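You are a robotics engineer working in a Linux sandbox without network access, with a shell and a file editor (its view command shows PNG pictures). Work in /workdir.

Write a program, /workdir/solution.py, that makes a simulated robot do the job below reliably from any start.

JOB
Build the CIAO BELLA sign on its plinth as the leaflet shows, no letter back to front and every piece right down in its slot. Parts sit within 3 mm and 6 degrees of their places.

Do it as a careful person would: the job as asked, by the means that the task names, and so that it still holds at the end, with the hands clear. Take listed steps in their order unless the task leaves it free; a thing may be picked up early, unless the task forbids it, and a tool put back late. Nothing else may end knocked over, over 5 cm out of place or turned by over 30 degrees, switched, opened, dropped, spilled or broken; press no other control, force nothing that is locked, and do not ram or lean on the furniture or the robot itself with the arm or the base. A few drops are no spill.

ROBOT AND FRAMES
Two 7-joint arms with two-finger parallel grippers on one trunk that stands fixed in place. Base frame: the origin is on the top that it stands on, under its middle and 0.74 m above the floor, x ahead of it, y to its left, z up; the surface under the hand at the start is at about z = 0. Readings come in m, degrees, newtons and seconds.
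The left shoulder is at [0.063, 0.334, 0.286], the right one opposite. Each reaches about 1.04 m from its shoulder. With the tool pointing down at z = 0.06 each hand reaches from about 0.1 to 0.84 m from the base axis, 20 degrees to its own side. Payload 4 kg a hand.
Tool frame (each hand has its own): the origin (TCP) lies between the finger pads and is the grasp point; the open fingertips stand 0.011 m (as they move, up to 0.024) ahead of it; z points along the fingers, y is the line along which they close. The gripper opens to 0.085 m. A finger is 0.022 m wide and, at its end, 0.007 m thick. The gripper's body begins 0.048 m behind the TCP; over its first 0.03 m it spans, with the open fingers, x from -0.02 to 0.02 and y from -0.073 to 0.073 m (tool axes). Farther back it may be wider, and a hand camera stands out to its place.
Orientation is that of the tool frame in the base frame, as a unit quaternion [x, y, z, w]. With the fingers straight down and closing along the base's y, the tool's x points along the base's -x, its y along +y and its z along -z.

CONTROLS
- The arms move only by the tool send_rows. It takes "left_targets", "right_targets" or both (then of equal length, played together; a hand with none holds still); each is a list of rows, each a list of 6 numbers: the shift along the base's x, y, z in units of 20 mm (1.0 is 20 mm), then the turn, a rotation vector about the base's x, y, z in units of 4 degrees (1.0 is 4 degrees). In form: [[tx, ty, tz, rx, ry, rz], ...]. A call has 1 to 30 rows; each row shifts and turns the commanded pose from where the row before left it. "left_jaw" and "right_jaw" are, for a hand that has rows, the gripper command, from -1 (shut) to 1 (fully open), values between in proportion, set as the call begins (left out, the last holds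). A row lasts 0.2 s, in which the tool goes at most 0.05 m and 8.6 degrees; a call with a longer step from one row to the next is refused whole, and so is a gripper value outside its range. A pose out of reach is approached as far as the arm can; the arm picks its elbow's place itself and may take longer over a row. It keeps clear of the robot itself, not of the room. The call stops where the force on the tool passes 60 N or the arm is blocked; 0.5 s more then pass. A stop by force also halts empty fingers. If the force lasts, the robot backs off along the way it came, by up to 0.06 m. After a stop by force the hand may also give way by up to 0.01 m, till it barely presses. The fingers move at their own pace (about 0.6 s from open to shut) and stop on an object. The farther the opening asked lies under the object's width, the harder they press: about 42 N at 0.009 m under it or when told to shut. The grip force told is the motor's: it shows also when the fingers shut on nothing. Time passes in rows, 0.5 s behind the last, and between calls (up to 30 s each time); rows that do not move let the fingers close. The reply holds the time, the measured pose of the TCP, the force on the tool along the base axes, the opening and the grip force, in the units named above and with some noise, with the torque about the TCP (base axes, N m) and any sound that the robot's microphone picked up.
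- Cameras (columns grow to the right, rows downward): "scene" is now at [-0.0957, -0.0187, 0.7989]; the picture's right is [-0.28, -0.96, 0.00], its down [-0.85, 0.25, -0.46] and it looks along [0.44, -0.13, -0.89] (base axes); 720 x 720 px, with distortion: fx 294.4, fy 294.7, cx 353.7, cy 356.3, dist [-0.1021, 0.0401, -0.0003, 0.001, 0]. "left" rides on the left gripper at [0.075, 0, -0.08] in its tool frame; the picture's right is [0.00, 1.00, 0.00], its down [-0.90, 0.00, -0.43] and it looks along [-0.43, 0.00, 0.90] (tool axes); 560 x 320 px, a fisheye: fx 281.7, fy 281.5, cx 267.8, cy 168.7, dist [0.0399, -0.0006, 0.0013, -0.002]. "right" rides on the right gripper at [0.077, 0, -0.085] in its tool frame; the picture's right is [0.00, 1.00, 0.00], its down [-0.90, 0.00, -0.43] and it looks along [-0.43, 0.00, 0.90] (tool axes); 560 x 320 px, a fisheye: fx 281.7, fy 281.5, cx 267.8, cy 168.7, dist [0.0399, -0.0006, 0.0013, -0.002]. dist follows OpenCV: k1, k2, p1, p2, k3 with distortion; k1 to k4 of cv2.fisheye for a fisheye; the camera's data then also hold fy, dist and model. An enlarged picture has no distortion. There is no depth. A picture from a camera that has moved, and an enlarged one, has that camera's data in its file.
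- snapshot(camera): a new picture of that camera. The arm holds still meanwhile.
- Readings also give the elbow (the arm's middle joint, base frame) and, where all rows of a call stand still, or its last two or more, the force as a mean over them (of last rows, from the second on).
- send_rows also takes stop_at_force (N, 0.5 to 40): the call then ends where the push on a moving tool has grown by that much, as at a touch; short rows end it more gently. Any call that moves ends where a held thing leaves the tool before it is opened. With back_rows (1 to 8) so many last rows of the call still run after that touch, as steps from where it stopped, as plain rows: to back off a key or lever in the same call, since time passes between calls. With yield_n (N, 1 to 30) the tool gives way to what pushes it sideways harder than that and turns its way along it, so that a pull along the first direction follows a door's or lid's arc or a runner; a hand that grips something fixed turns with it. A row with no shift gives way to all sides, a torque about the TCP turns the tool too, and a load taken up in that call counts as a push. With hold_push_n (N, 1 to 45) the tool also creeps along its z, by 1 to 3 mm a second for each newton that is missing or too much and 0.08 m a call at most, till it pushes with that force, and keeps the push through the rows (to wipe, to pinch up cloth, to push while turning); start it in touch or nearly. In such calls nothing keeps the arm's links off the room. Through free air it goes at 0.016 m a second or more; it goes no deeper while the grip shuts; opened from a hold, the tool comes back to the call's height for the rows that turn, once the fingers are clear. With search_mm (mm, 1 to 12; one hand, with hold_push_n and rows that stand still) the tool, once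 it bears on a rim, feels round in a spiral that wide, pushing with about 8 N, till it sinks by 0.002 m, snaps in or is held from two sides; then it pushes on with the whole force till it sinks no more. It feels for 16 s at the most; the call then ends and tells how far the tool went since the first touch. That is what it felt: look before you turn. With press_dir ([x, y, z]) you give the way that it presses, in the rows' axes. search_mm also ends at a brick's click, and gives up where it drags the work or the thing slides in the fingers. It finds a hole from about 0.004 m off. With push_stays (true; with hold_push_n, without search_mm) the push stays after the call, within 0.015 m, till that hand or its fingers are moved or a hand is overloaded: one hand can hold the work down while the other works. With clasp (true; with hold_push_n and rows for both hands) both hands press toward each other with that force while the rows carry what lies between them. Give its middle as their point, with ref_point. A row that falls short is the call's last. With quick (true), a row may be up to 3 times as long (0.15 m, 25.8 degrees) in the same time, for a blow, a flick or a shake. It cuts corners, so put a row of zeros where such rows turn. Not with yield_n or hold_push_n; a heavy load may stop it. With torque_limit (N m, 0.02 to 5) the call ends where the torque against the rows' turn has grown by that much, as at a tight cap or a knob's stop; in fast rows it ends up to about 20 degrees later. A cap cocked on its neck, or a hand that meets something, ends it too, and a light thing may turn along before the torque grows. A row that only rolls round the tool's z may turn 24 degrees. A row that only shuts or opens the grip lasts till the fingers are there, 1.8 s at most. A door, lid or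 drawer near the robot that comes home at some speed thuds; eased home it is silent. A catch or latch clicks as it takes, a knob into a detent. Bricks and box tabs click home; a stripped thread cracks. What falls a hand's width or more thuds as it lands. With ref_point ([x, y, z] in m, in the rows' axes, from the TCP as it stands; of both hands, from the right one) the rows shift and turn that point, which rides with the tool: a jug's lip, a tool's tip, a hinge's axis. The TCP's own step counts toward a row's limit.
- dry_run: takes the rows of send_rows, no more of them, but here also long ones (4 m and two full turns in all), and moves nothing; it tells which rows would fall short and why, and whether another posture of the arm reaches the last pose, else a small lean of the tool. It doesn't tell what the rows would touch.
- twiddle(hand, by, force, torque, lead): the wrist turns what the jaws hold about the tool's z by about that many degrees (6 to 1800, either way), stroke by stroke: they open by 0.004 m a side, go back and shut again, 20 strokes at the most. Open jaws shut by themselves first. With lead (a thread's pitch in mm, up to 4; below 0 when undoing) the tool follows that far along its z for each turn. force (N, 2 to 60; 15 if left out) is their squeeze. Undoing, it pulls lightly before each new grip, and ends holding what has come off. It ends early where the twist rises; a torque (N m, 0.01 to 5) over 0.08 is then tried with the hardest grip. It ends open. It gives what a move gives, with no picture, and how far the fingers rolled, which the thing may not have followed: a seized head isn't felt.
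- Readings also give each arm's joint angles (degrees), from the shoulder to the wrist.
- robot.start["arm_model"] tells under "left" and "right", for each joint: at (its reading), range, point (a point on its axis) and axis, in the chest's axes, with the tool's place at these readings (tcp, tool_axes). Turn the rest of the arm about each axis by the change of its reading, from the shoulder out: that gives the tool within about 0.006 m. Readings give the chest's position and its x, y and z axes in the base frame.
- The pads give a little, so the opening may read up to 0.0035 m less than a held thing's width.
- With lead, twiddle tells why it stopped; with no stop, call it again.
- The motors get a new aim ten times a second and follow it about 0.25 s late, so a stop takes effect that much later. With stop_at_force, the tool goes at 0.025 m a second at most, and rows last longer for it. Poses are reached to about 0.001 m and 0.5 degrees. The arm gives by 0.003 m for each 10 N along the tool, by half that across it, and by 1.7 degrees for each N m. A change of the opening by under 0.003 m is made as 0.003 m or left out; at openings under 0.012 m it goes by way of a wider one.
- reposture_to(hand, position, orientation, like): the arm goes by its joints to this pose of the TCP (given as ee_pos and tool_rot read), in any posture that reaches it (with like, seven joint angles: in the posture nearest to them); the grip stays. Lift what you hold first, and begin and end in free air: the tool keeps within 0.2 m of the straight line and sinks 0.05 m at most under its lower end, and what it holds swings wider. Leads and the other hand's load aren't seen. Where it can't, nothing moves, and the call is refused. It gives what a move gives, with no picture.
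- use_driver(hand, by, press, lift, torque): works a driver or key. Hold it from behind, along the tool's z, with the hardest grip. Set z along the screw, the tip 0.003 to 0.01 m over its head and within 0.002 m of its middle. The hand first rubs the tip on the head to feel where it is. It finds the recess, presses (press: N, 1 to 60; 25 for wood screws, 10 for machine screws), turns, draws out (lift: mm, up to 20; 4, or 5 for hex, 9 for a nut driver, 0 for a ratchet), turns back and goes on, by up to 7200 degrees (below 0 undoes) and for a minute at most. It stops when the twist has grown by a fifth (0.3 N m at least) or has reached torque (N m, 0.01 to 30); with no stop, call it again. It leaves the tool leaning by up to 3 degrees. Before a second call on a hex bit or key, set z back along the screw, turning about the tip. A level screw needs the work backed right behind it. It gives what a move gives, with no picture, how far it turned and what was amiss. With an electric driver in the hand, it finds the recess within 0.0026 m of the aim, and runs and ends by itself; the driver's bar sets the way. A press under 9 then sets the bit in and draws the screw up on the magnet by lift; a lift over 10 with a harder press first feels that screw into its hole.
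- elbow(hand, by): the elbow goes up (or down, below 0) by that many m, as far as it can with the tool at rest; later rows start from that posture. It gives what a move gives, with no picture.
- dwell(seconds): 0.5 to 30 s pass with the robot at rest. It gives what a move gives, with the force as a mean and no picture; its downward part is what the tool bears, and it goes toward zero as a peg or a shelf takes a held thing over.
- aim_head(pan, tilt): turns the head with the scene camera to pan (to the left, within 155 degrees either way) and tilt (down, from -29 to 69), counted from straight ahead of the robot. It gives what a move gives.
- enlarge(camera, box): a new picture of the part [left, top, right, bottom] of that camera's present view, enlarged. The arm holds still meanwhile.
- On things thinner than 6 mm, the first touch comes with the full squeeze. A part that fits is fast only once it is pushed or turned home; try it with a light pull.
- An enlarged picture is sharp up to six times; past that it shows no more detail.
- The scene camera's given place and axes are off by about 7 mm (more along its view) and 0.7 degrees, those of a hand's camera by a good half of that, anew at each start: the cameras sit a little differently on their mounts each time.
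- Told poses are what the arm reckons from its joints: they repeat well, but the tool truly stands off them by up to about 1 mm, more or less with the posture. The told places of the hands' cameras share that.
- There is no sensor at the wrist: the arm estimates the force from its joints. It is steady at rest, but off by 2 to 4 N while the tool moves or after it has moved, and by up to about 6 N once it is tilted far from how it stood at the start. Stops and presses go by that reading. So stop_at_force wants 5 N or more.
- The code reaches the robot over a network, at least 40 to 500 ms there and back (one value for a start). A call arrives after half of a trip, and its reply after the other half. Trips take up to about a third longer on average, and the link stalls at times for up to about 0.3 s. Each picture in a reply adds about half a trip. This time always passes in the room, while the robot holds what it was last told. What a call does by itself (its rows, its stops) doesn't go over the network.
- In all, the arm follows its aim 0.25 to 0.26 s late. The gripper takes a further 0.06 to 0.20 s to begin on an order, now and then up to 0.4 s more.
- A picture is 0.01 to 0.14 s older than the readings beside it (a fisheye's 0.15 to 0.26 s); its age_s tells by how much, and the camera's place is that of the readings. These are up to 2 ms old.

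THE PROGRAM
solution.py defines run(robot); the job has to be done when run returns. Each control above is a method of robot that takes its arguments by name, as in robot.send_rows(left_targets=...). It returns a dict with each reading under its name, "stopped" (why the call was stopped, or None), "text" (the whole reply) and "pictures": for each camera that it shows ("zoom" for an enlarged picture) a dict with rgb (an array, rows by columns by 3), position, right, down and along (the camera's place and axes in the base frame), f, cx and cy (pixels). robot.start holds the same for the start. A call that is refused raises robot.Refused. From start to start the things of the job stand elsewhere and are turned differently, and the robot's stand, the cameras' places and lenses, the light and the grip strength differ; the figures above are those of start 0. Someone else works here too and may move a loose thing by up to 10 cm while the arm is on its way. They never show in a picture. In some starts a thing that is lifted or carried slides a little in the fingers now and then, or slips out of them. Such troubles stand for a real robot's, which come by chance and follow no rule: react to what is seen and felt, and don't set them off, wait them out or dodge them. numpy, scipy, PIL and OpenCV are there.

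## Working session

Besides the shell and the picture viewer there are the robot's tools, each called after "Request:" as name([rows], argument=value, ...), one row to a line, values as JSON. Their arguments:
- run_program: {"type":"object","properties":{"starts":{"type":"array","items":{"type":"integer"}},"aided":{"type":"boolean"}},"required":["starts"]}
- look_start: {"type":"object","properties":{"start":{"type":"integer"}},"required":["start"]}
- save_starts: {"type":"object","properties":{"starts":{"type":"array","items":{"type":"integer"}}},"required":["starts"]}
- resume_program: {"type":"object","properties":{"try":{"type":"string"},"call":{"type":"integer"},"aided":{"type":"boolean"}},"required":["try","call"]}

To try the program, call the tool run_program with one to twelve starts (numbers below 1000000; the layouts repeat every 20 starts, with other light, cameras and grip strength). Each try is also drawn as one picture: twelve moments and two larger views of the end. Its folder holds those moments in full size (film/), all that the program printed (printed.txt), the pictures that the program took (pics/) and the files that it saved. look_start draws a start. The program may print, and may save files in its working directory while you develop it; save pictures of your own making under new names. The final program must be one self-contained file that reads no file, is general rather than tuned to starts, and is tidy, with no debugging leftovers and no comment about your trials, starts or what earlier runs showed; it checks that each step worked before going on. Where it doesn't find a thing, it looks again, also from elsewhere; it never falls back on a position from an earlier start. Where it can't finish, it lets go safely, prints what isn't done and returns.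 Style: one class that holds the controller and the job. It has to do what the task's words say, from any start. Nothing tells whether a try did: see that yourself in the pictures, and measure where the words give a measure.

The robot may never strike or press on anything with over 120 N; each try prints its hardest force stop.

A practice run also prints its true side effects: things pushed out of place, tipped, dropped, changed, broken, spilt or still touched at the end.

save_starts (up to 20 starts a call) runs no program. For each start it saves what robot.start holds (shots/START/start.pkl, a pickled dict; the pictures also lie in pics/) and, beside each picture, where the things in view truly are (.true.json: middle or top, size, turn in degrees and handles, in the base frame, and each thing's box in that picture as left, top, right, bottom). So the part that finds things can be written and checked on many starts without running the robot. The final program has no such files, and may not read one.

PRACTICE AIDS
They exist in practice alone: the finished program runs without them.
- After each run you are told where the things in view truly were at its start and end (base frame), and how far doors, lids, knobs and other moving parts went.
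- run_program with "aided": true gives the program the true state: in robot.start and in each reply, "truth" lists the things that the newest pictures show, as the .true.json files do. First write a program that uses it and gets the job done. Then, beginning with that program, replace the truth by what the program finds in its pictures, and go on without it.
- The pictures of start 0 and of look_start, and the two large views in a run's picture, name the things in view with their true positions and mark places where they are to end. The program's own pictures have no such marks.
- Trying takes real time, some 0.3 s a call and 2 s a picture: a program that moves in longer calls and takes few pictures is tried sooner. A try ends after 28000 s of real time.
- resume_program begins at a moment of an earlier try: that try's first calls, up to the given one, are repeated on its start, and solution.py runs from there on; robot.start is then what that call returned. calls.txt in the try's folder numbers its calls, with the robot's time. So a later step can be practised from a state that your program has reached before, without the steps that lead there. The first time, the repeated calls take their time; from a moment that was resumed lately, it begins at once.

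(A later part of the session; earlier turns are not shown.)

```bash
cd /workdir && for s in 5 11; do echo "=== $s"; grep -v "survey\|reposture.*True\|  follow\|  check\|  rec up\|  rec flat" runs/015_start$s/log.txt | cut -c1-170 | awk 'NR>14' | grep -v "held d0.[01]" | head -130; done
```

```text
=== 5
[57 181s] APPROACH True pink B (301.0 -295.3 21.8 h-103.0 l0.2) d0.07 s1.00 left lean 0 w16 cost 2.2 ('low', 0) [68. 58. -1. 44.  1. 78. 34.]
[58 181s]   loose pink B (300.5 -295.0 22.0 h-103.1 l0.1) d0.02 s0.81 moved [-0.3 -0.6  0.2]
[61 186s]   loose pink B (301.0 -295.0 22.2 h-103.3 l0.0) d0.06 s0.70 moved [-0.   0.5  0.2]
[66 195s] DROP pink B (274.2 154.6 121.5 h-89.6 l0.3)
[68 197s]   forget pink B (274.4 154.3 122.6 h-89.6 l0.3) d0.06 s0.70
[68 197s] Setback: the pink B slipped out of the fingers.
[76 208s] TRUTH pink b letter [0.28, 0.237, 0.042] 90.0
[77 208s]   rec leaning scene 77 [0.287 0.25  0.03 ] pink B h89 l122 d0.42 | pink B h62 l33 d0.65 | pink B h90 l30 d0.65
[77 208s]   + scene pink B? (275.6 218.4 48.4 h89.1 l122.4) d0.42 s1.00 
[79 208s]   forget blue I (318.2 -230.1 18.4 h76.6 l0.2) d0.15 s0.98
[80 208s]   rec leaning right 80 [ 0.315 -0.202  0.05 ] blue I h20 l89 d0.31 | blue I h-99 l169 d0.37 | blue I h80 l19 d0.38
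[80 208s]   + right blue I? (315.4 -197.7 43.5 h19.9 l88.8) d0.31 s0.97 
[80 208s] inspect [0.284 0.244 0.031]
[82 270s]   forget pink B? (275.6 218.4 48.4 h89.1 l122.4) d0.42 s1.00
[84 270s]   rec leaning left 84 [0.288 0.246 0.03 ] pink B h89 l122 d0.39 | pink B h-93 l124 d0.52 | pink B h-84 l127 d0.59
[84 270s]   + left pink B? (274.8 217.0 52.4 h89.2 l122.4) d0.39 s1.00 
[84 270s] inspect [0.284 0.243 0.035]
[88 314s]   forget pink B? (274.8 217.0 52.4 h89.2 l122.4) d0.39 s1.00
[90 314s]   rec leaning left 90 [0.285 0.237 0.03 ] pink B h89 l122 d0.11 | pink B h-86 l60 d0.43 | pink B h55 l54 d0.45
[90 314s]   + left pink B (273.9 216.7 52.5 h89.3 l122.4) d0.11 s1.00 
[90 314s] plans 3 cpu 7 pink B (273.9 216.7 52.5 h89.3 l122.4) d0.11 s1.00
[95 355s] REFUSED reposture_to it found no way there; nothing moved
[95 355s] reposture right False [ -80.  -50. -126.   83.  -43.   54.   38.] -> [74. 40.  0. 85. 11. 43. -4.]
[96 355s] APPROACH True pink B (273.9 216.7 52.5 h89.3 l122.4) d0.11 s1.00 right lean 15 w18 cost 7.1 (166.3 115.1 51.9 h179.3 l123.2) [ -80.  -50. -126.   83.  -43.   54
[97 355s]   loose pink B (272.6 216.5 54.1 h90.2 l122.4) d0.12 s1.00 moved [ 1.2 -1.  -1.4]
[100 360s]   loose pink B (272.6 216.0 51.9 h91.0 l120.1) d0.05 s1.00 moved [-2.2 -0.2  0.7]
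[106 370s] REFUSED reposture_to it found no way there; nothing moved
[106 370s] reposture right False [ -93.  -38. -152.   85.  -24.   74.  134.] -> [ 73.  35.   0.  85.  -9.  69. 118.]
[125 396s]   forget blue I? (315.4 -197.7 43.5 h19.9 l88.8) d0.31 s0.97
[126 396s]   rec leaning scene 126 [ 0.307 -0.227  0.05 ] blue I h77 l0 d0.23 | blue I h-113 l111 d0.36 | blue I h-173 l155 d0.70
[126 396s]   + scene blue I (318.1 -230.0 18.6 h76.6 l0.2) d0.17 s0.98 
[126 396s] plans 3 cpu 5 pink B (166.7 115.0 51.9 h179.3 l123.2) d0.04 s0.99
[129 440s] APPROACH True pink B (166.7 115.0 51.9 h179.3 l123.2) d0.04 s0.99 right lean 13 w18 cost 4.9 (148.7 55.6 51.5 h-90.7 l122.4) [ 57.  42. -26.  87.   8.  64. -76
[130 440s]   loose pink B (165.0 116.6 51.8 h-167.1 l131.6) d0.44 s1.00 moved [0.9 1.7 1.1]
[133 446s]   loose pink B (167.2 116.0 47.4 h-158.5 l127.4) d0.54 s1.00 moved [-4.6 -0.9  1.6]
[133 446s] Setback: the pink B has moved.
[140 459s] plans 3 cpu 6 pink B (167.2 116.0 47.4 h-158.5 l127.4) d0.54 s1.00
[145 487s] APPROACH True pink B (167.2 116.0 47.4 h-158.5 l127.4) d0.54 s1.00 right lean 8 w18 cost 4.9 (145.8 -23.6 51.7 h-68.5 l122.5) [ 70.  33.  -3.  98.  -7.  52. 13
[146 487s]   loose pink B (168.0 116.4 53.4 h-162.4 l126.2) d0.16 s1.00 moved [ 4.2  0.3 -4.4]
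[149 491s]   loose pink B (165.2 118.1 58.5 h-157.8 l128.7) d0.31 s1.00 moved [ 5.4  2.5 -1.2]
[149 491s] Setback: the pink B has moved.
[156 505s] plans 3 cpu 9 pink B (165.2 118.1 58.5 h-157.8 l128.7) d0.31 s1.00
[159 530s] APPROACH True pink B (165.2 118.1 58.5 h-157.8 l128.7) d0.31 s1.00 right lean 51 w18 cost 5.5 (165.8 105.8 53.6 h142.2 l125.2) [ 45.  63. -29.  64. -11.  94. 1
[160 530s]   loose pink B (161.3 115.0 43.0 h-166.6 l123.2) d0.36 s1.00 moved [-9.1 -1.9 13.4]
[163 535s]   loose pink B (155.8 112.3 23.1 h-160.4 l125.5) d0.31 s1.00 moved [-13.3  -0.3  15.9]
[163 535s] Setback: the pink B has moved.
[170 545s]   + scene pink A? (155.3 111.9 15.1 h16.7 l0.8) d0.24 s0.40 
[170 545s] plans 3 cpu 9 pink B (155.8 112.3 23.1 h-160.4 l125.5) d0.31 s1.00
[173 576s] APPROACH True pink B (155.8 112.3 23.1 h-160.4 l125.5) d0.31 s1.00 right lean 10 w18 cost 5.9 (147.0 -23.3 50.2 h-70.4 l120.6) [ 70.  35.  -4. 101.  -9.  48. -
[174 576s]   loose pink B (157.7 113.9 25.8 h-164.5 l117.6) d0.38 s1.00 moved [ 0.8  1.2 -3.4]
[177 581s]   forget pink B (174.2 118.6 33.0 h-166.0 l99.1) d0.70 s0.98
[179 581s]   rec leaning right 179 [0.15  0.112 0.03 ] pink B h-101 l89 d0.88 | pink B h43 l71 d0.89 | pink B h-30 l104 d0.96
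[179 581s]   + right pink A? (94.1 80.8 8.0 h124.8 l89.7) d0.65 s0.88 
[179 581s]   forget pink B (174.2 118.6 33.0 h-166.0 l99.1) d0.70 s0.98
[179 581s]   loose pink B (174.2 118.6 33.0 h-166.0 l99.1) d0.70 s0.98 moved [ -1.6  -0.3 -18.5]
[179 581s] Setback: the pink B is not where it was.
[187 624s] TRUTH pink b letter [0.154, 0.113, 0.023] -163.0
[187 624s]   forget pink A? (94.1 80.8 8.0 h124.8 l89.7) d0.65 s0.88
[188 624s]   rec leaning scene 188 [0.161 0.114 0.03 ] pink B h159 l86 d0.18 | pink B h-144 l102 d0.24 | pink B h-157 l132 d0.25
[188 624s]   + scene pink B? (155.9 109.9 69.2 h158.8 l86.0) d0.18 s1.00 
[189 624s]   forget blue I (318.1 -230.0 18.6 h76.6 l0.2) d0.17 s0.98
[189 624s]   forget pink B? (155.9 109.9 69.2 h158.8 l86.0) d0.18 s1.00
[190 624s]   rec leaning left 190 [0.145 0.121 0.03 ] pink B h-158 l95 d0.23 | pink B h-91 l78 d0.42 | pink B h29 l96 d0.44
[190 624s]   + left pink B (178.4 116.0 20.0 h-158.4 l95.4) d0.23 s1.00 
[190 624s] plans 3 cpu 7 pink B (178.4 116.0 20.0 h-158.4 l95.4) d0.23 s1.00
[193 698s] APPROACH True pink B (178.4 116.0 20.0 h-158.4 l95.4) d0.23 s1.00 right lean 5 w18 cost 4.9 (171.2 36.6 25.7 h171.6 l95.1) [ 62.  35. -26. 104.  29.  45. -88.]
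[194 698s]   loose pink B (175.4 118.6 24.5 h-156.6 l95.4) d0.24 s1.00 moved [4.7 3.4 1.7]
[197 703s]   loose pink B (175.2 119.1 25.3 h-160.9 l95.1) d0.30 s1.00 moved [ 0.8  0.6 -0. ]
[204 709s]   held d0.33 slid [ 0.9 -0.1 -1.1] [-0.1  0.1  0. ] 
[208 720s]   held d0.29 slid [-0.2  0.1  0.5] [ 0.3  0.2 -0.3] 
[216 736s]   rec leaning scene 216 [ 0.307 -0.227  0.05 ] blue I h77 l0 d0.23 | blue I h-113 l111 d0.36 | blue I h-175 l156 d0.70
[216 736s]   + scene blue I (318.2 -230.1 18.3 h76.7 l0.2) d0.17 s0.98 
[216 736s] plans 3 cpu 4 pink B (170.4 36.5 25.7 h171.6 l95.1) d0.29 s0.99
[219 778s] APPROACH True pink B (170.4 36.5 25.7 h171.6 l95.1) d0.29 s0.99 right lean 5 w18 cost 4.8 (171.7 33.9 25.9 h141.6 l93.8) [ 61.  28. -25. 115.  27.  42. -92.]
[220 778s]   loose pink B (171.7 36.0 27.6 h-169.3 l96.2) d0.26 s1.00 moved [ 1.8 -0.9 -1.3]
[223 784s]   loose pink B (169.5 35.7 24.9 h-162.6 l94.6) d0.28 s1.00 moved [-2.5  0.2  2.5]
[230 790s]   held d0.35 slid [ 5.2 -0.6 -0.7] [-0.  -4.3  0.5] 
[234 802s]   held d0.33 slid [ 0.4  0.4 -0.5] [-0.  -0.9 -0.2] 
[237 811s]   held d0.32 slid [-0.8  0.3  0.7] [-0.   0.2 -0.1] 
[244 828s] plans 3 cpu 6 pink B (171.2 34.1 25.9 h141.6 l93.8) d0.32 s0.99
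[247 851s] APPROACH True pink B (171.2 34.1 25.9 h141.6 l93.8) d0.32 s0.99 right lean 5 w18 cost 4.8 (172.0 31.1 25.9 h111.6 l91.8) [ 60.  30. -26. 112.  25.  46. -94.]
[248 851s]   loose pink B (170.2 33.2 28.3 h-172.1 l96.3) d0.26 s1.00 moved [ 2.4 -1.   1. ]
[251 856s]   loose pink B (168.0 32.9 24.9 h-161.2 l95.0) d0.29 s1.00 moved [-3.1  0.1  2.6]
[258 862s]   held d0.32 slid [ 1.7 -0.7 -1.1] [-0.2 -0.6  0.6] 
[262 875s]   held d0.34 slid [-0.1  0.4 -0.5] [ 0.1 -0.2 -0.4] 
[269 894s] plans 3 cpu 5 pink E (297.9 306.2 18.3 h72.4 l0.1) d0.06 s1.00
[272 911s] APPROACH True pink E (297.9 306.2 18.3 h72.4 l0.1) d0.06 s1.00 left lean 0 w16 cost 2.1 ('low', 1) [ -1.   8.  -9. 137.   3.  35. -83.]
[273 911s]   loose pink E (297.8 306.2 21.9 h72.5 l0.1) d0.06 s1.00 moved [-0.   0.1  3.7]
[276 915s]   loose pink E (297.6 306.5 21.8 h72.5 l0.1) d0.14 s1.00 moved [ 0.2  0.3 -0.1]
[299 955s] plans 3 cpu 5 pink L (388.4 348.1 20.1 h72.8 l0.3) d0.13 s1.00
[302 975s] APPROACH True pink L (388.4 348.1 20.1 h72.8 l0.3) d0.13 s1.00 left lean 0 w16 cost 1.3 ('low', 2) [  3.  17.   5. 123.  -2.  40. -70.]
[303 975s]   loose pink L (389.4 348.8 22.1 h73.2 l0.1) d0.03 s0.87 moved [ 1.  -0.8  1.9]
[306 980s]   loose pink L (389.5 348.3 22.0 h72.1 l0.0) d0.07 s0.72 moved [-0.4 -0.3 -0.1]
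[333 1044s] APPROACH True pink L (388.2 -245.3 22.8 h-103.3 l0.2) d0.14 s1.00 right lean 0 w16 cost 1.3 ('low', 3) [  8.  19. -11. 119.   6.  42.  55.]
[334 1044s]   loose pink L (387.8 -246.2 21.9 h-103.3 l0.2) d0.12 s1.00 moved [ 1.1 -0.2 -0.9]
[337 1048s]   loose pink L (387.7 -245.9 22.0 h-103.3 l0.1) d0.10 s1.00 moved [-0.3 -0.2  0. ]
[359 1081s] plans 3 cpu 6 pink A (359.5 -379.7 20.1 h76.3 l0.1) d0.05 s1.00
[362 1102s] APPROACH True pink A (359.5 -379.7 20.1 h76.3 l0.1) d0.05 s1.00 right lean 0 w16 cost 1.5 ('low', 4) [-13.  15.  -4. 126.   2.  39.  83.]
[363 1102s]   loose pink A (355.9 -378.6 21.8 h76.9 l0.2) d0.03 s1.00 moved [0.2 3.7 1.7]
[366 1107s]   loose pink A (356.1 -377.8 21.8 h76.2 l0.1) d0.08 s1.00 moved [ 0.8 -0.  -0.1]
[371 1115s] DROP pink A (330.4 -283.2 154.2 h80.9 l0.2)
[373 1118s]   forget pink A (300.0 -169.9 154.4 h85.7 l0.3) d0.08 s1.00
[373 1118s] Setback: the pink A slipped out of the fingers.
[379 1124s] TRUTH pink a letter [0.33, -0.283, 0.062] -99.0
[380 1124s]   + scene pink A (338.5 -288.5 25.4 h80.0 l0.2) d0.06 s1.00 
[383 1147s] APPROACH True pink A (338.5 -288.5 25.4 h80.0 l0.2) d0.06 s1.00 right lean 0 w16 cost 1.6 ('low', 4) [  12.   12.    4.  129.   -1.   39. -108.]
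[384 1147s]   forget pink A (338.1 -291.0 22.0 h80.1 l0.0) d1.23 s1.00
[386 1147s]   + right pink A (328.5 -282.1 35.1 h81.9 l0.5) d0.03 s0.83 
[386 1147s]   forget pink A (338.1 -291.0 22.0 h80.1 l0.0) d1.23 s1.00
[386 1147s]   loose pink A (338.1 -291.0 22.0 h80.1 l0.0) d1.23 s1.00 moved [-2.5 -0.  -3.4]
[386 1147s] Setback: the pink A is not where it was.
[394 1162s] TRUTH
[398 1181s] APPROACH True pink A (328.5 -282.1 35.1 h81.9 l0.5) d0.03 s0.83 right lean 12 w16 cost 2.4 ('low', 4) [  3.  16. -23. 125.  21.  49.  41.]
[399 1181s]   loose pink A (329.7 -284.6 35.1 h82.0 l0.8) d0.02 s1.00 moved [-2.3 -1.6  0.1]
[402 1186s]   loose pink A (329.1 -284.1 37.1 h80.7 l0.4) d0.03 s1.00 moved [0.5 0.7 2. ]
[428 1237s] APPROACH True blue C (367.7 282.6 21.2 h72.8 l0.1) d0.15 s0.97 left lean 0 w16 cost 0.9 ('high', 1) [  4.  16.  -7. 125.   3.  39. -87.]
[429 1237s]   loose blue C (368.7 283.2 22.0 h72.6 l0.1) d0.05 s0.99 moved [ 0.9 -0.7  0.8]
[432 1242s]   loose blue C (368.5 282.7 21.9 h72.7 l0.0) d0.22 s0.93 moved [-0.5 -0.1 -0.1]
[441 1260s] DROP blue C (338.5 126.3 154.5 h-89.8 l0.3)
[443 1262s]   forget blue C (338.1 126.6 138.3 h-89.8 l0.3) d0.09 s0.94
[443 1262s] Setback: the blue C slipped out of the fingers.
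[449 1269s] TRUTH blue c letter [0.337, 0.115, 0.125] -90.0
[450 1269s]   rec leaning scene 450 [0.334 0.125 0.12 ] blue C h-90 l20 d0.15 | blue C h-99 l112 d0.38 | blue C h93 l26 d0.55
[450 1269s]   + scene blue C? (340.8 123.7 95.7 h-90.0 l20.1) d0.15 s0.99 
[452 1269s]   forget blue I (318.2 -230.1 18.3 h76.7 l0.2) d0.17 s0.98
[452 1269s]   forget blue C? (340.8 123.7 95.7 h-90.0 l20.1) d0.15 s0.99
[453 1269s]   rec leaning right 453 [ 0.313 -0.218  0.05 ] blue C h87 l102 d0.25 | blue I h-92 l102 d0.25 | blue C h-96 l103 d0.27
[453 1269s]   + right blue C? (315.8 -196.3 49.4 h86.8 l102.3) d0.25 s0.98 
[454 1269s]   rec leaning right 454 [0.328 0.063 0.12 ] blue C h-86 l153 d0.31 | blue I h-98 l168 d0.31 | blue I h-53 l97 d0.32
[454 1269s]   + right blue O? (332.6 127.7 91.9 h87.6 l0.0) d0.26 s0.42 
=== 11
[52 119s]   rec leaning scene 52 [0.196 0.109 0.03 ] yellow lemon h-172 l134 d0.24 | yellow lemon h-168 l175 d0.35 | yellow lemon h14 l5 d0.37
[52 119s]   + scene yellow lemon? (172.0 101.1 16.7 h12.2 l0.1) d0.17 s0.83 
[53 119s]   forget blue I (300.9 -225.8 17.3 h91.6 l0.2) d0.10 s0.98
[54 119s]   rec leaning left 54 [0.153 0.436 0.05 ] blue A h112 l57 d0.33 | blue I h109 l50 d0.34 | blue A h104 l18 d0.35
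[54 119s]   + left blue A? (158.1 418.9 34.2 h111.7 l56.5) d0.33 s0.93 
[56 119s]   rec leaning right 56 [ 0.304 -0.19   0.05 ] blue A h86 l30 d0.26 | blue I h86 l43 d0.27 | blue I h88 l25 d0.28
[56 119s]   + right blue A? (299.8 -264.7 42.3 h85.5 l30.5) d0.26 s0.61 
[56 119s] inspect [0.172 0.101 0.045]
[60 251s]   forget yellow lemon? (172.0 101.1 16.7 h12.2 l0.1) d0.17 s0.83
[62 251s]   rec leaning left 62 [0.182 0.105 0.03 ] yellow lemon h12 l1 d0.22 | yellow lemon h48 l102 d0.51 | yellow lemon h60 l85 d0.58
[62 251s]   + left yellow lemon (171.8 100.9 16.8 h12.0 l0.1) d0.17 s0.91 
[62 251s] inspect [0.151 0.445 0.052]
[65 284s]   forget blue A? (158.1 418.9 34.2 h111.7 l56.5) d0.33 s0.93
[67 284s]   rec leaning left 67 [0.157 0.436 0.05 ] blue I h112 l10 d0.57 | blue A h113 l7 d0.58 | blue I h-60 l120 d0.74
[67 284s]   + left blue A (156.9 434.3 19.0 h112.4 l0.1) d0.27 s0.96 
[67 284s] inspect [ 0.299 -0.248  0.07 ]
[73 325s]   forget blue A? (299.8 -264.7 42.3 h85.5 l30.5) d0.26 s0.61
[75 325s]   rec leaning right 75 [ 0.292 -0.229  0.05 ] blue I h92 l0 d0.23 | blue I h-54 l100 d0.48 | blue I h74 l55 d0.62
[75 325s]   + right blue I (301.5 -223.4 18.4 h91.5 l0.2) d0.18 s0.98 
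[85 376s] APPROACH True pink B (301.0 -292.6 20.8 h-88.4 l0.3) d0.06 s1.00 left lean 0 w16 cost 2.2 ('low', 0) [68. 58. -1. 44.  1. 78. 19.]
[86 376s]   loose pink B (300.1 -293.1 22.0 h-88.5 l0.0) d0.03 s0.81 moved [ 0.4 -0.9  1.2]
[89 381s]   loose pink B (300.2 -293.1 22.2 h-88.6 l0.0) d0.03 s0.71 moved [0.  0.1 0.2]
[111 412s] plans 3 cpu 5 pink E (210.7 309.2 22.5 h113.3 l0.2) d0.11 s1.00
[114 432s] REFUSED reposture_to it found no way there; nothing moved
[114 432s] reposture right False [ -92.  -60. -138.   48.  -36.   82. -125.] -> [  76.   55.    0.   49.   -0.   76. -143.]
[115 432s] APPROACH True pink E (210.7 309.2 22.5 h113.3 l0.2) d0.11 s1.00 right lean 0 w16 cost 1.7 ('low', 1) [ -92.  -60. -138.   48.  -36.   82. -125.]
[116 432s]   loose pink E (209.7 307.7 21.9 h112.9 l0.1) d0.11 s0.82 moved [-0.9  1.5 -0.6]
[119 436s]   loose pink E (209.5 307.7 21.8 h113.4 l0.1) d0.15 s0.69 moved [ 0.1  0.1 -0.1]
[124 446s] DROP pink E (258.5 180.1 124.8 h-146.2 l0.1)
[126 449s]   forget pink E (266.3 147.7 124.1 h-123.5 l0.1) d0.15 s0.69
[126 449s] Setback: the pink E slipped out of the fingers.
[132 460s] TRUTH pink e letter [0.14, 0.315, 0.009] 172.0
[133 460s]   + scene pink E (145.2 339.1 9.3 h172.0 l90.5) d0.09 s1.00 
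[133 460s] plans 0 cpu 2 pink E (145.2 339.1 9.3 h172.0 l90.5) d0.09 s1.00
[133 460s] Setback: no hand can get at the pink E.
[135 460s] plans 0 cpu 3 pink E (145.2 339.1 9.3 h172.0 l90.5) d0.09 s1.00
[135 460s] Setback: no hand can get at the pink E.
[137 460s] plans 0 cpu 2 pink E (145.2 339.1 9.3 h172.0 l90.5) d0.09 s1.00
[137 460s] Setback: no hand can get at the pink E.
[139 460s] plans 0 cpu 4 pink E (145.2 339.1 9.3 h172.0 l90.5) d0.09 s1.00
[139 460s] Setback: no hand can get at the pink E.
[141 460s] plans 0 cpu 2 pink E (145.2 339.1 9.3 h172.0 l90.5) d0.09 s1.00
[141 460s] Setback: no hand can get at the pink E.
[143 460s] plans 0 cpu 2 pink E (145.2 339.1 9.3 h172.0 l90.5) d0.09 s1.00
[143 460s] Setback: no hand can get at the pink E.
[145 460s] plans 3 cpu 5 pink L (372.5 -221.6 22.5 h-88.9 l0.2) d0.16 s1.00
[145 460s] plans 3 cpu 7 pink L (253.6 401.2 21.2 h114.5 l0.4) d0.15 s1.00
[149 562s] APPROACH True pink L (372.5 -221.6 22.5 h-88.9 l0.2) d0.16 s1.00 right lean 0 w16 cost 1.4 ('low', 2) [ 20.  18.  -2. 121.   1.  41.  68.]
[150 562s]   loose pink L (375.0 -222.6 21.9 h-88.8 l0.1) d0.13 s1.00 moved [ 1.   2.5 -0.6]
[153 566s]   loose pink L (375.1 -222.1 21.8 h-88.0 l0.3) d0.11 s1.00 moved [-0.5  0.1 -0.1]
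[178 620s] REFUSED reposture_to it found no way there; nothing moved
[178 620s] reposture right False [-100.  -70. -120.   28.  -64.   87. -122.] -> [  71.   65.    0.   30.   -9.   77. -135.]
[179 620s] APPROACH True pink L (253.6 401.2 21.2 h114.5 l0.4) d0.15 s1.00 right lean 12 w16 cost 3.9 ('low', 3) [-100.  -70. -120.   28.  -64.   87. -122.]
[180 620s]   loose pink L (252.7 399.1 22.0 h112.8 l0.1) d0.09 s0.95 moved [-1.5  1.7  0.8]
[183 624s]   loose pink L (251.5 399.2 18.7 h114.0 l1.5) d0.11 s0.72 moved [ 0.6  1.1 -3.3]
[189 637s] REFUSED reposture_to it found no way there; nothing moved
[189 637s] reposture right False [ -88.  -36. -127.   97.  -20.   70.   56.] -> [61. 27.  0. 98.  6. 66. 26.]
[199 649s]   held d0.41 slid [ 6.9 -0.  -3.8] [-0.  -7.1  0. ] in slot (7.1 -0.1 -2.5 h-0.1 l7.5) plinth moved [-0.3  0.3  0.6] agree [0.72 0.93]
[203 661s] REFUSED reposture_to it found no way there; nothing moved
[203 661s] reposture right False [ -88.  -31. -126.  102.  -22.   64.   59.] -> [ 59.  22.   0. 103.   4.  60.  30.]
[213 679s]   held d0.37 slid [-1.6 -0.  -7.3] [-0.   1.7 -0. ] in slot (-1.3 -0.4 -6.5 h-0.3 l1.4) plinth moved [-0.5  0.   0.1] agree [0.88 0.9 ]
[217 690s] REFUSED reposture_to it found no way there; nothing moved
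[217 690s] reposture right False [ -87.  -36. -127.   95.  -19.   72.   55.] -> [62. 27.  0. 96.  7. 69. 25.]
[233 709s]   held d0.31 slid [23.4  0.1  5.5] [  0.2 -26.2  -0.1] in slot (24.1 -0.3 4.7 h-0.4 l26.4) plinth moved [-0.9  0.3  0.9] agree [0.68 0.92]
[234 720s] Setback: the pink L does not go into its slot.
[238 726s] REFUSED reposture_to it found no way there; nothing moved
[238 726s] reposture right False [-101.  -20. -149.  114.  -24.   61.  145.] -> [ 59.  17.   0. 114. -15.  56. 130.]
[240 726s]   held d0.21 slid [-21.2  -0.3  -0.5] [-0.5 18.  -0.2] 
[253 756s]   forget pink L (179.4 -20.4 16.0 h0.0 l0.0) d0.17 s0.93
[254 756s]   rec leaning scene 254 [ 0.12  -0.019  0.03 ] pink L h-1 l40 d0.26 | pink L h35 l100 d0.31 | pink L h-178 l38 d0.33
[254 756s]   + scene pink B? (93.6 -20.3 15.9 h177.8 l0.2) d0.17 s0.57 
[255 756s]   forget blue I (301.5 -223.4 18.4 h91.5 l0.2) d0.18 s0.98
[255 756s]   forget pink B? (93.6 -20.3 15.9 h177.8 l0.2) d0.17 s0.57
[256 756s]   rec leaning left 256 [0.115 0.008 0.03 ] pink L h-172 l97 d0.33 | pink L h-79 l89 d0.45 | pink L h-104 l86 d0.47
[256 756s]   + left pink L (121.5 -27.4 23.5 h-172.1 l96.9) d0.33 s1.00 
[257 756s]   + left
[257 756s] plans 3 cpu 5 pink L (121.5 -27.4 23.5 h-172.1 l96.9) d0.33 s1.00
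[261 860s] APPROACH True pink L (121.5 -27.4 23.5 h-172.1 l96.9) d0.33 s1.00 right lean 38 w18 cost 4.6 (142.0 -148.3 25.8 h-112.1 l96.6) [ 49.  36.  -1. 116. -33.  59. -
[262 860s]   forget pink L (125.0 -21.0 25.6 h-169.1 l94.5) d0.67 s1.00
[264 860s]   + right
[264 860s]   forget pink L (125.0 -21.0 25.6 h-169.1 l94.5) d0.67 s1.00
[264 860s]   loose pink L (125.0 -21.0 25.6 h-169.1 l94.5) d0.67 s1.00 moved [ 1.5  6.4 -3.8]
[264 860s] Setback: the pink L is not where it was.
[272 903s] TRUTH pink l letter [0.101, -0.022, 0.023] -179.0 blue i letter [0.299, -0.225, 0.046] -88.0
[273 903s]   + scene pink B? (93.5 -20.3 15.9 h177.8 l0.2) d0.17 s0.57 
[274 903s]   + scene blue I (301.0 -225.8 17.1 h91.5 l0.1) d0.13 s0.98 
[275 903s]   forget pink B? (93.5 -20.3 15.9 h177.8 l0.2) d0.17 s0.57
[275 903s]   forget blue I (301.0 -225.8 17.1 h91.5 l0.1) d0.13 s0.98
[276 903s]   rec leaning left 276 [0.115 0.008 0.03 ] pink L h-172 l97 d0.32 | pink L h-103 l86 d0.47 | pink L h-113 l78 d0.49
[276 903s]   + left pink L (121.4 -27.8 23.4 h-172.3 l96.8) d0.32 s1.00 
[277 903s]   + left
[277 903s] plans 3 cpu 6 pink L (121.4 -27.8 23.4 h-172.3 l96.8) d0.32 s1.00
[281 984s] APPROACH True pink L (121.4 -27.8 23.4 h-172.3 l96.8) d0.32 s1.00 left lean 38 w18 cost 5.5 (171.7 -96.7 26.0 h-142.3 l95.8) [ 52.  40.  -4. 108. -33.  61. 146
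[282 984s]   loose pink L (121.9 -21.7 22.7 h-179.5 l102.5) d0.15 s1.00 moved [-0.9  6.1 -0.5]
[285 989s]   loose pink L (121.6 -21.4 24.2 h-178.7 l103.4) d0.23 s1.00 moved [ 1.6  0.3 -0.1]
[310 1027s]   + scene blue I (301.0 -225.8 17.1 h91.5 l0.1) d0.12 s0.98 
[310 1027s] plans 3 cpu 5 pink L (172.1 -97.3 26.0 h-142.3 l95.8) d0.11 s0.99
[313 1054s] APPROACH True pink L (172.1 -97.3 26.0 h-142.3 l95.8) d0.11 s0.99 left lean 7 w18 cost 4.9 (171.3 -93.9 26.1 h-112.3 l93.8) [  71.   35.  -15.   99.   19.   5
[314 1054s]   loose pink L (169.9 -96.7 24.2 h-177.2 l97.2) d0.40 s1.00 moved [-1.6  0.8  2.3]
[317 1058s]   loose pink L (169.1 -96.3 24.1 h-174.5 l97.2) d0.44 s1.00 moved [-0.   0.4  0.7]
[324 1065s]   held d0.41 slid [-0.5 -0.7  0.6] [-0.3  0.3  0.2] 
[328 1077s]   held d0.41 slid [ 0.1 -0.2 -0.2] [ 0.1  0.1 -0. ] 
[331 1086s]   held d0.39 slid [-0.3  0.1  0. ] [ 0.1 -0.1  0. ] 
[334 1094s]   held d0.40 slid [ 0.5 -0.  -0.5] [-0.  -0.9 -0.1] 
[341 1114s] plans 3 cpu 7 pink L (171.6 -95.2 26.1 h-112.3 l93.8) d0.40 s0.97
[344 1138s] APPROACH True pink L (171.6 -95.2 26.1 h-112.3 l93.8) d0.40 s0.97 left lean 7 w18 cost 4.9 (188.9 -50.7 26.0 h-172.3 l91.0) [  70.   36.  -13.   96.   14.   5
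[345 1138s]   loose pink L (171.2 -92.4 25.6 h-166.5 l97.5) d0.38 s1.00 moved [-0.8  2.7 -0.1]
[348 1143s]   loose pink L (169.9 -92.6 23.8 h-164.0 l97.2) d0.43 s1.00 moved [-1.6  0.1  1.6]
[356 1154s]   held d0.35 slid [ 0.4 -0.6 -0.8] [-0.5  0.3  0.4] 
[360 1164s]   held d0.34 slid [ 0.3 -0.  -0.6] [-0.   0.1 -0. ] 
[367 1185s] plans 3 cpu 4 pink L (189.2 -51.7 26.0 h-172.3 l91.0) d0.34 s0.96
[370 1205s] REFUSED reposture_to it found no way there; nothing moved
[370 1205s] reposture left False [ -73.  -34. -134.  112.  -26.   44.   27.] -> [ 78.  27.   0. 114.  11.  39. -13.]
[371 1205s] APPROACH True pink L (189.2 -51.7 26.0 h-172.3 l91.0) d0.34 s0.96 left lean 7 w18 cost 4.8 (191.6 -49.8 25.9 h-142.3 l88.1) [ -73.  -34. -134.  112.  -26.   4
[372 1205s]   loose pink L (191.0 -47.4 24.4 h106.0 l96.8) d0.44 s1.00 moved [-1.9  2.8  3.7]
[375 1210s]   loose pink L (191.1 -48.1 25.7 h106.2 l97.0) d0.40 s1.00 moved [ 1.3 -0.2 -0.9]
[381 1216s] REFUSED reposture_to it found no way there; nothing moved
[381 1216s] reposture left False [ -71.  -33. -130.  106.  -22.   55.   19.] -> [ 78.  25.   0. 107.   8.  51. -14.]
[383 1216s]   held d0.37 slid [ 2.8 -0.6  0.6] [-0.2 -0.   0.4] 
[387 1228s]   held d0.45 slid [-2.6  0.4  1. ] [ 0.1 -2.4 -0.2] 
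[397 1265s] APPROACH True pink L (191.6 -49.3 25.9 h-142.3 l88.1) d0.45 s0.98 right lean 34 w18 cost 8.2 (420.0 300.0 16.0 h-60.0 l0.0) [ 87.  37.   1. 107.  20.  66.  11
[398 1265s]   loose pink L (193.6 -45.7 31.1 h27.7 l90.1) d0.38 s1.00 moved [4.8 3.7 2.8]
[401 1270s]   loose pink L (193.5 -44.5 38.4 h115.9 l102.8) d0.41 s0.98 moved [7.3 0.2 1.1]
[401 1270s] Setback: the pink L has moved.
[408 1284s] plans 3 cpu 4 pink L (193.5 -44.5 38.4 h115.9 l102.8) d0.41 s0.98
[412 1304s] APPROACH True pink L (193.5 -44.5 38.4 h115.9 l102.8) d0.41 s0.98 right lean 13 w18 cost 4.6 (193.5 -48.4 30.6 h145.9 l101.2) [ 76.  25.   1. 117.  11.  49.  
[413 1304s]   loose pink L (193.7 -44.7 25.3 h112.8 l97.3) d0.03 s1.00 moved [-12.8  -0.2   2.7]
[416 1309s]   loose pink L (194.0 -44.9 25.3 h113.3 l98.2) d0.02 s1.00 moved [-0.   0.3 -0.3]
[438 1354s] APPROACH True pink L (193.2 -48.8 30.6 h145.9 l101.2) d0.13 s0.97 right lean 47 w18 cost 9.6 (420.0 300.0 16.0 h-60.0 l0.0) [91. 46.  1. 99. 23. 78. 10.]
[439 1354s]   loose pink L (196.9 -50.2 23.5 h109.4 l98.3) d0.08 s0.85 moved [-7.8  1.9 -1.5]
```

```bash
cd /workdir
sed -n '/^\[179 /,/^\[253 /p' runs/015_start11/log.txt | cut -c1-200; cat dev/v.py
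```

```text
[179 620s] APPROACH True pink L (253.6 401.2 21.2 h114.5 l0.4) d0.15 s1.00 right lean 12 w16 cost 3.9 ('low', 3) [-100.  -70. -120.   28.  -64.   87. -122.]
[180 620s]   loose pink L (252.7 399.1 22.0 h112.8 l0.1) d0.09 s0.95 moved [-1.5  1.7  0.8]
[183 624s]   loose pink L (251.5 399.2 18.7 h114.0 l1.5) d0.11 s0.72 moved [ 0.6  1.1 -3.3]
[185 628s]   follow  off [-0.1  0.3  0.5] F [1.0, -0.1, 0.3] w 0.016 40.7 1.6s
[189 637s] REFUSED reposture_to it found no way there; nothing moved
[189 637s] reposture right False [ -88.  -36. -127.   97.  -20.   70.   56.] -> [61. 27.  0. 98.  6. 66. 26.]
[191 637s]   held d0.14 slid [-2.  -0.2 -2.7] [-0.1  2.8 -0.1] in slot (-2.7 -0.6 94.7 h-0.2 l2.5) plinth moved [ 0.4  0.1 -0.8] agree [0.97 0.96]
[194 641s]   held d0.16 slid [-0.   0.4  0.7] [ 0.2 -1.7 -0.1] in slot (0.3 0.2 46.1 h-0.2 l1.9) plinth moved [0.1 0.2 0.4] agree [0.98 0.93]
[196 648s]   follow 6 STOP off [ 0.  -0.2  4.4] F [-0.3, -1.0, 2.4] w 0.016 40.7 1.9s
[197 649s]   follow 10 [0, 0, -1]  off [ 0.2  0.9 -0.7] F [-0.6, -0.1, 10.1] w 0.016 41.3 1.3s
[199 649s]   held d0.41 slid [ 6.9 -0.  -3.8] [-0.  -7.1  0. ] in slot (7.1 -0.1 -2.5 h-0.1 l7.5) plinth moved [-0.3  0.3  0.6] agree [0.72 0.93]
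[203 661s] REFUSED reposture_to it found no way there; nothing moved
[203 661s] reposture right False [ -88.  -31. -126.  102.  -22.   64.   59.] -> [ 59.  22.   0. 103.   4.  60.  30.]
[205 661s]   held d0.14 slid [-5.3 -0.   3.7] [-0.   7.8 -0.2] in slot (-5.7 0.5 99.2 h-0.1 l8.0) plinth moved [ 0.4 -0.  -1. ] agree [0.99 0.97]
[208 666s]   held d0.18 slid [-0.3 -0.4  0.5] [-0.2 -1.2 -0. ] in slot (-0.1 0.3 44.5 h-0.1 l0.8) plinth moved [-0.2 -0.3  0.3] agree [0.96 0.9 ]
[210 677s]   follow 6 STOP off [-0.1  0.1  3.3] F [-0.2, -0.7, 1.7] w 0.016 40.6 2.1s
[211 679s]   follow 10 [0, 0, -1]  off [ 0.   0.5 -0.5] F [-0.7, -0.6, 9.2] w 0.016 41.4 1.2s
[213 679s]   held d0.37 slid [-1.6 -0.  -7.3] [-0.   1.7 -0. ] in slot (-1.3 -0.4 -6.5 h-0.3 l1.4) plinth moved [-0.5  0.   0.1] agree [0.88 0.9 ]
[217 690s] REFUSED reposture_to it found no way there; nothing moved
[217 690s] reposture right False [ -87.  -36. -127.   95.  -19.   72.   55.] -> [62. 27.  0. 96.  7. 69. 25.]
[219 690s]   held d0.14 slid [2.1 0.2 7.7] [ 0.1 -0.7  0.2] in slot (2.2 0.1 101.8 h0.6 l0.7) plinth moved [ 0.6  0.1 -0.1] agree [0.98 0.95]
[222 695s]   held d0.15 slid [-0.1  0.1  0.9] [ 0.1 -3.2  0. ] in slot (0.4 0.1 44.4 h0.2 l3.1) plinth moved [-0.2  0.   0.4] agree [0.97 0.88]
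[225 699s]   held d0.16 slid [ 0.6 -0.4 -1.1] [-0.2  2.1 -0.1] in slot (0.4 -0.1 44.2 h0.0 l2.3) plinth moved [ 0.5 -0.2 -0.5] agree [0.95 0.94]
[228 703s]   held d0.12 slid [-0.3 -0.  -0.5] [ 0.  -0.5 -0.2] in slot (-0.7 0.2 44.7 h-0.1 l0.1) plinth moved [ 0.1 -0.  -0. ] agree [0.98 0.89]
[230 708s]   follow 6 STOP off [-0.  -0.3  2.8] F [-0.1, -1.9, 2.0] w 0.016 40.8 1.9s
[231 709s]   follow 10 [0, 0, -1]  off [ 0.   0.8 -0.8] F [-0.8, -0.8, 10.2] w 0.016 40.7 1.3s
[233 709s]   held d0.31 slid [23.4  0.1  5.5] [  0.2 -26.2  -0.1] in slot (24.1 -0.3 4.7 h-0.4 l26.4) plinth moved [-0.9  0.3  0.9] agree [0.68 0.92]
[234 720s] Setback: the pink L does not go into its slot.
[238 726s] REFUSED reposture_to it found no way there; nothing moved
[238 726s] reposture right False [-101.  -20. -149.  114.  -24.   61.  145.] -> [ 59.  17.   0. 114. -15.  56. 130.]
[240 726s]   held d0.21 slid [-21.2  -0.3  -0.5] [-0.5 18.  -0.2] 
[242 737s]   follow 7 STOP off [-0.2 -0.2  0.3] F [0.2, 0.5, 1.2] w 0.016 40.9 2.5s
[244 737s]   held d0.17 slid [-0.2 -0.2  2.7] [-0.2 -1.4 -0. ] 
[251 756s] reposture right True [-170.  -10.  -90.   96.  -10.   84.  117.] -> [-65.   0.   0.  98.   0.  82. 100.]
[253 756s] survey (526.0 -14.0 0.0 h-90.0 l0.0) 0.82 (334.0 -290.0 0.0 h92.0 l0.0) 0.81 (218.0 386.0 0.0 h112.0 l0.0) 0.52
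# v.py RUNDIR n1 n2 ... : overlays of the dumps with those numbers (or call=N: first dumps after that call)
from off import *
import glob,re
d=sys.argv[1]; ims=[]; fs=sorted(glob.glob(d+'/dbg/*.pkl'))
def after(c):
    i=[k for k,f in enumerate(fs) if 'look' in f and int(re.search(r'look(\d+)',f).group(1))<=c][-1]
    return fs[i+1] if i+1<len(fs) and 'look' not in fs[i+1] else fs[i]
for a in sys.argv[2:]:
    f=after(int(a)); b,m=load(f)
    for v in getattr(m,'views',None) or [m.view]:
        th=[m.piece,b.plinth] if hasattr(m,'piece') else b.pieces+[b.plinth]
        ims.append(cv2.resize(overlay(b,v,th,'%s %s'%(v.camera,v.call)),(640,640)))
mont(ims,'pics/a.png',min(len(ims),3 if len(ims)>4 else 2),1 if len(ims)<=4 else .85)
```

```bash
cd /workdir && python dev/v.py runs/015_start11 183 194 195 198 199 212
```

```text
(no output)
```

```bash
cd /workdir && python dev/v.py runs/015_start11 194 199 213
```

```text
(no output)
```

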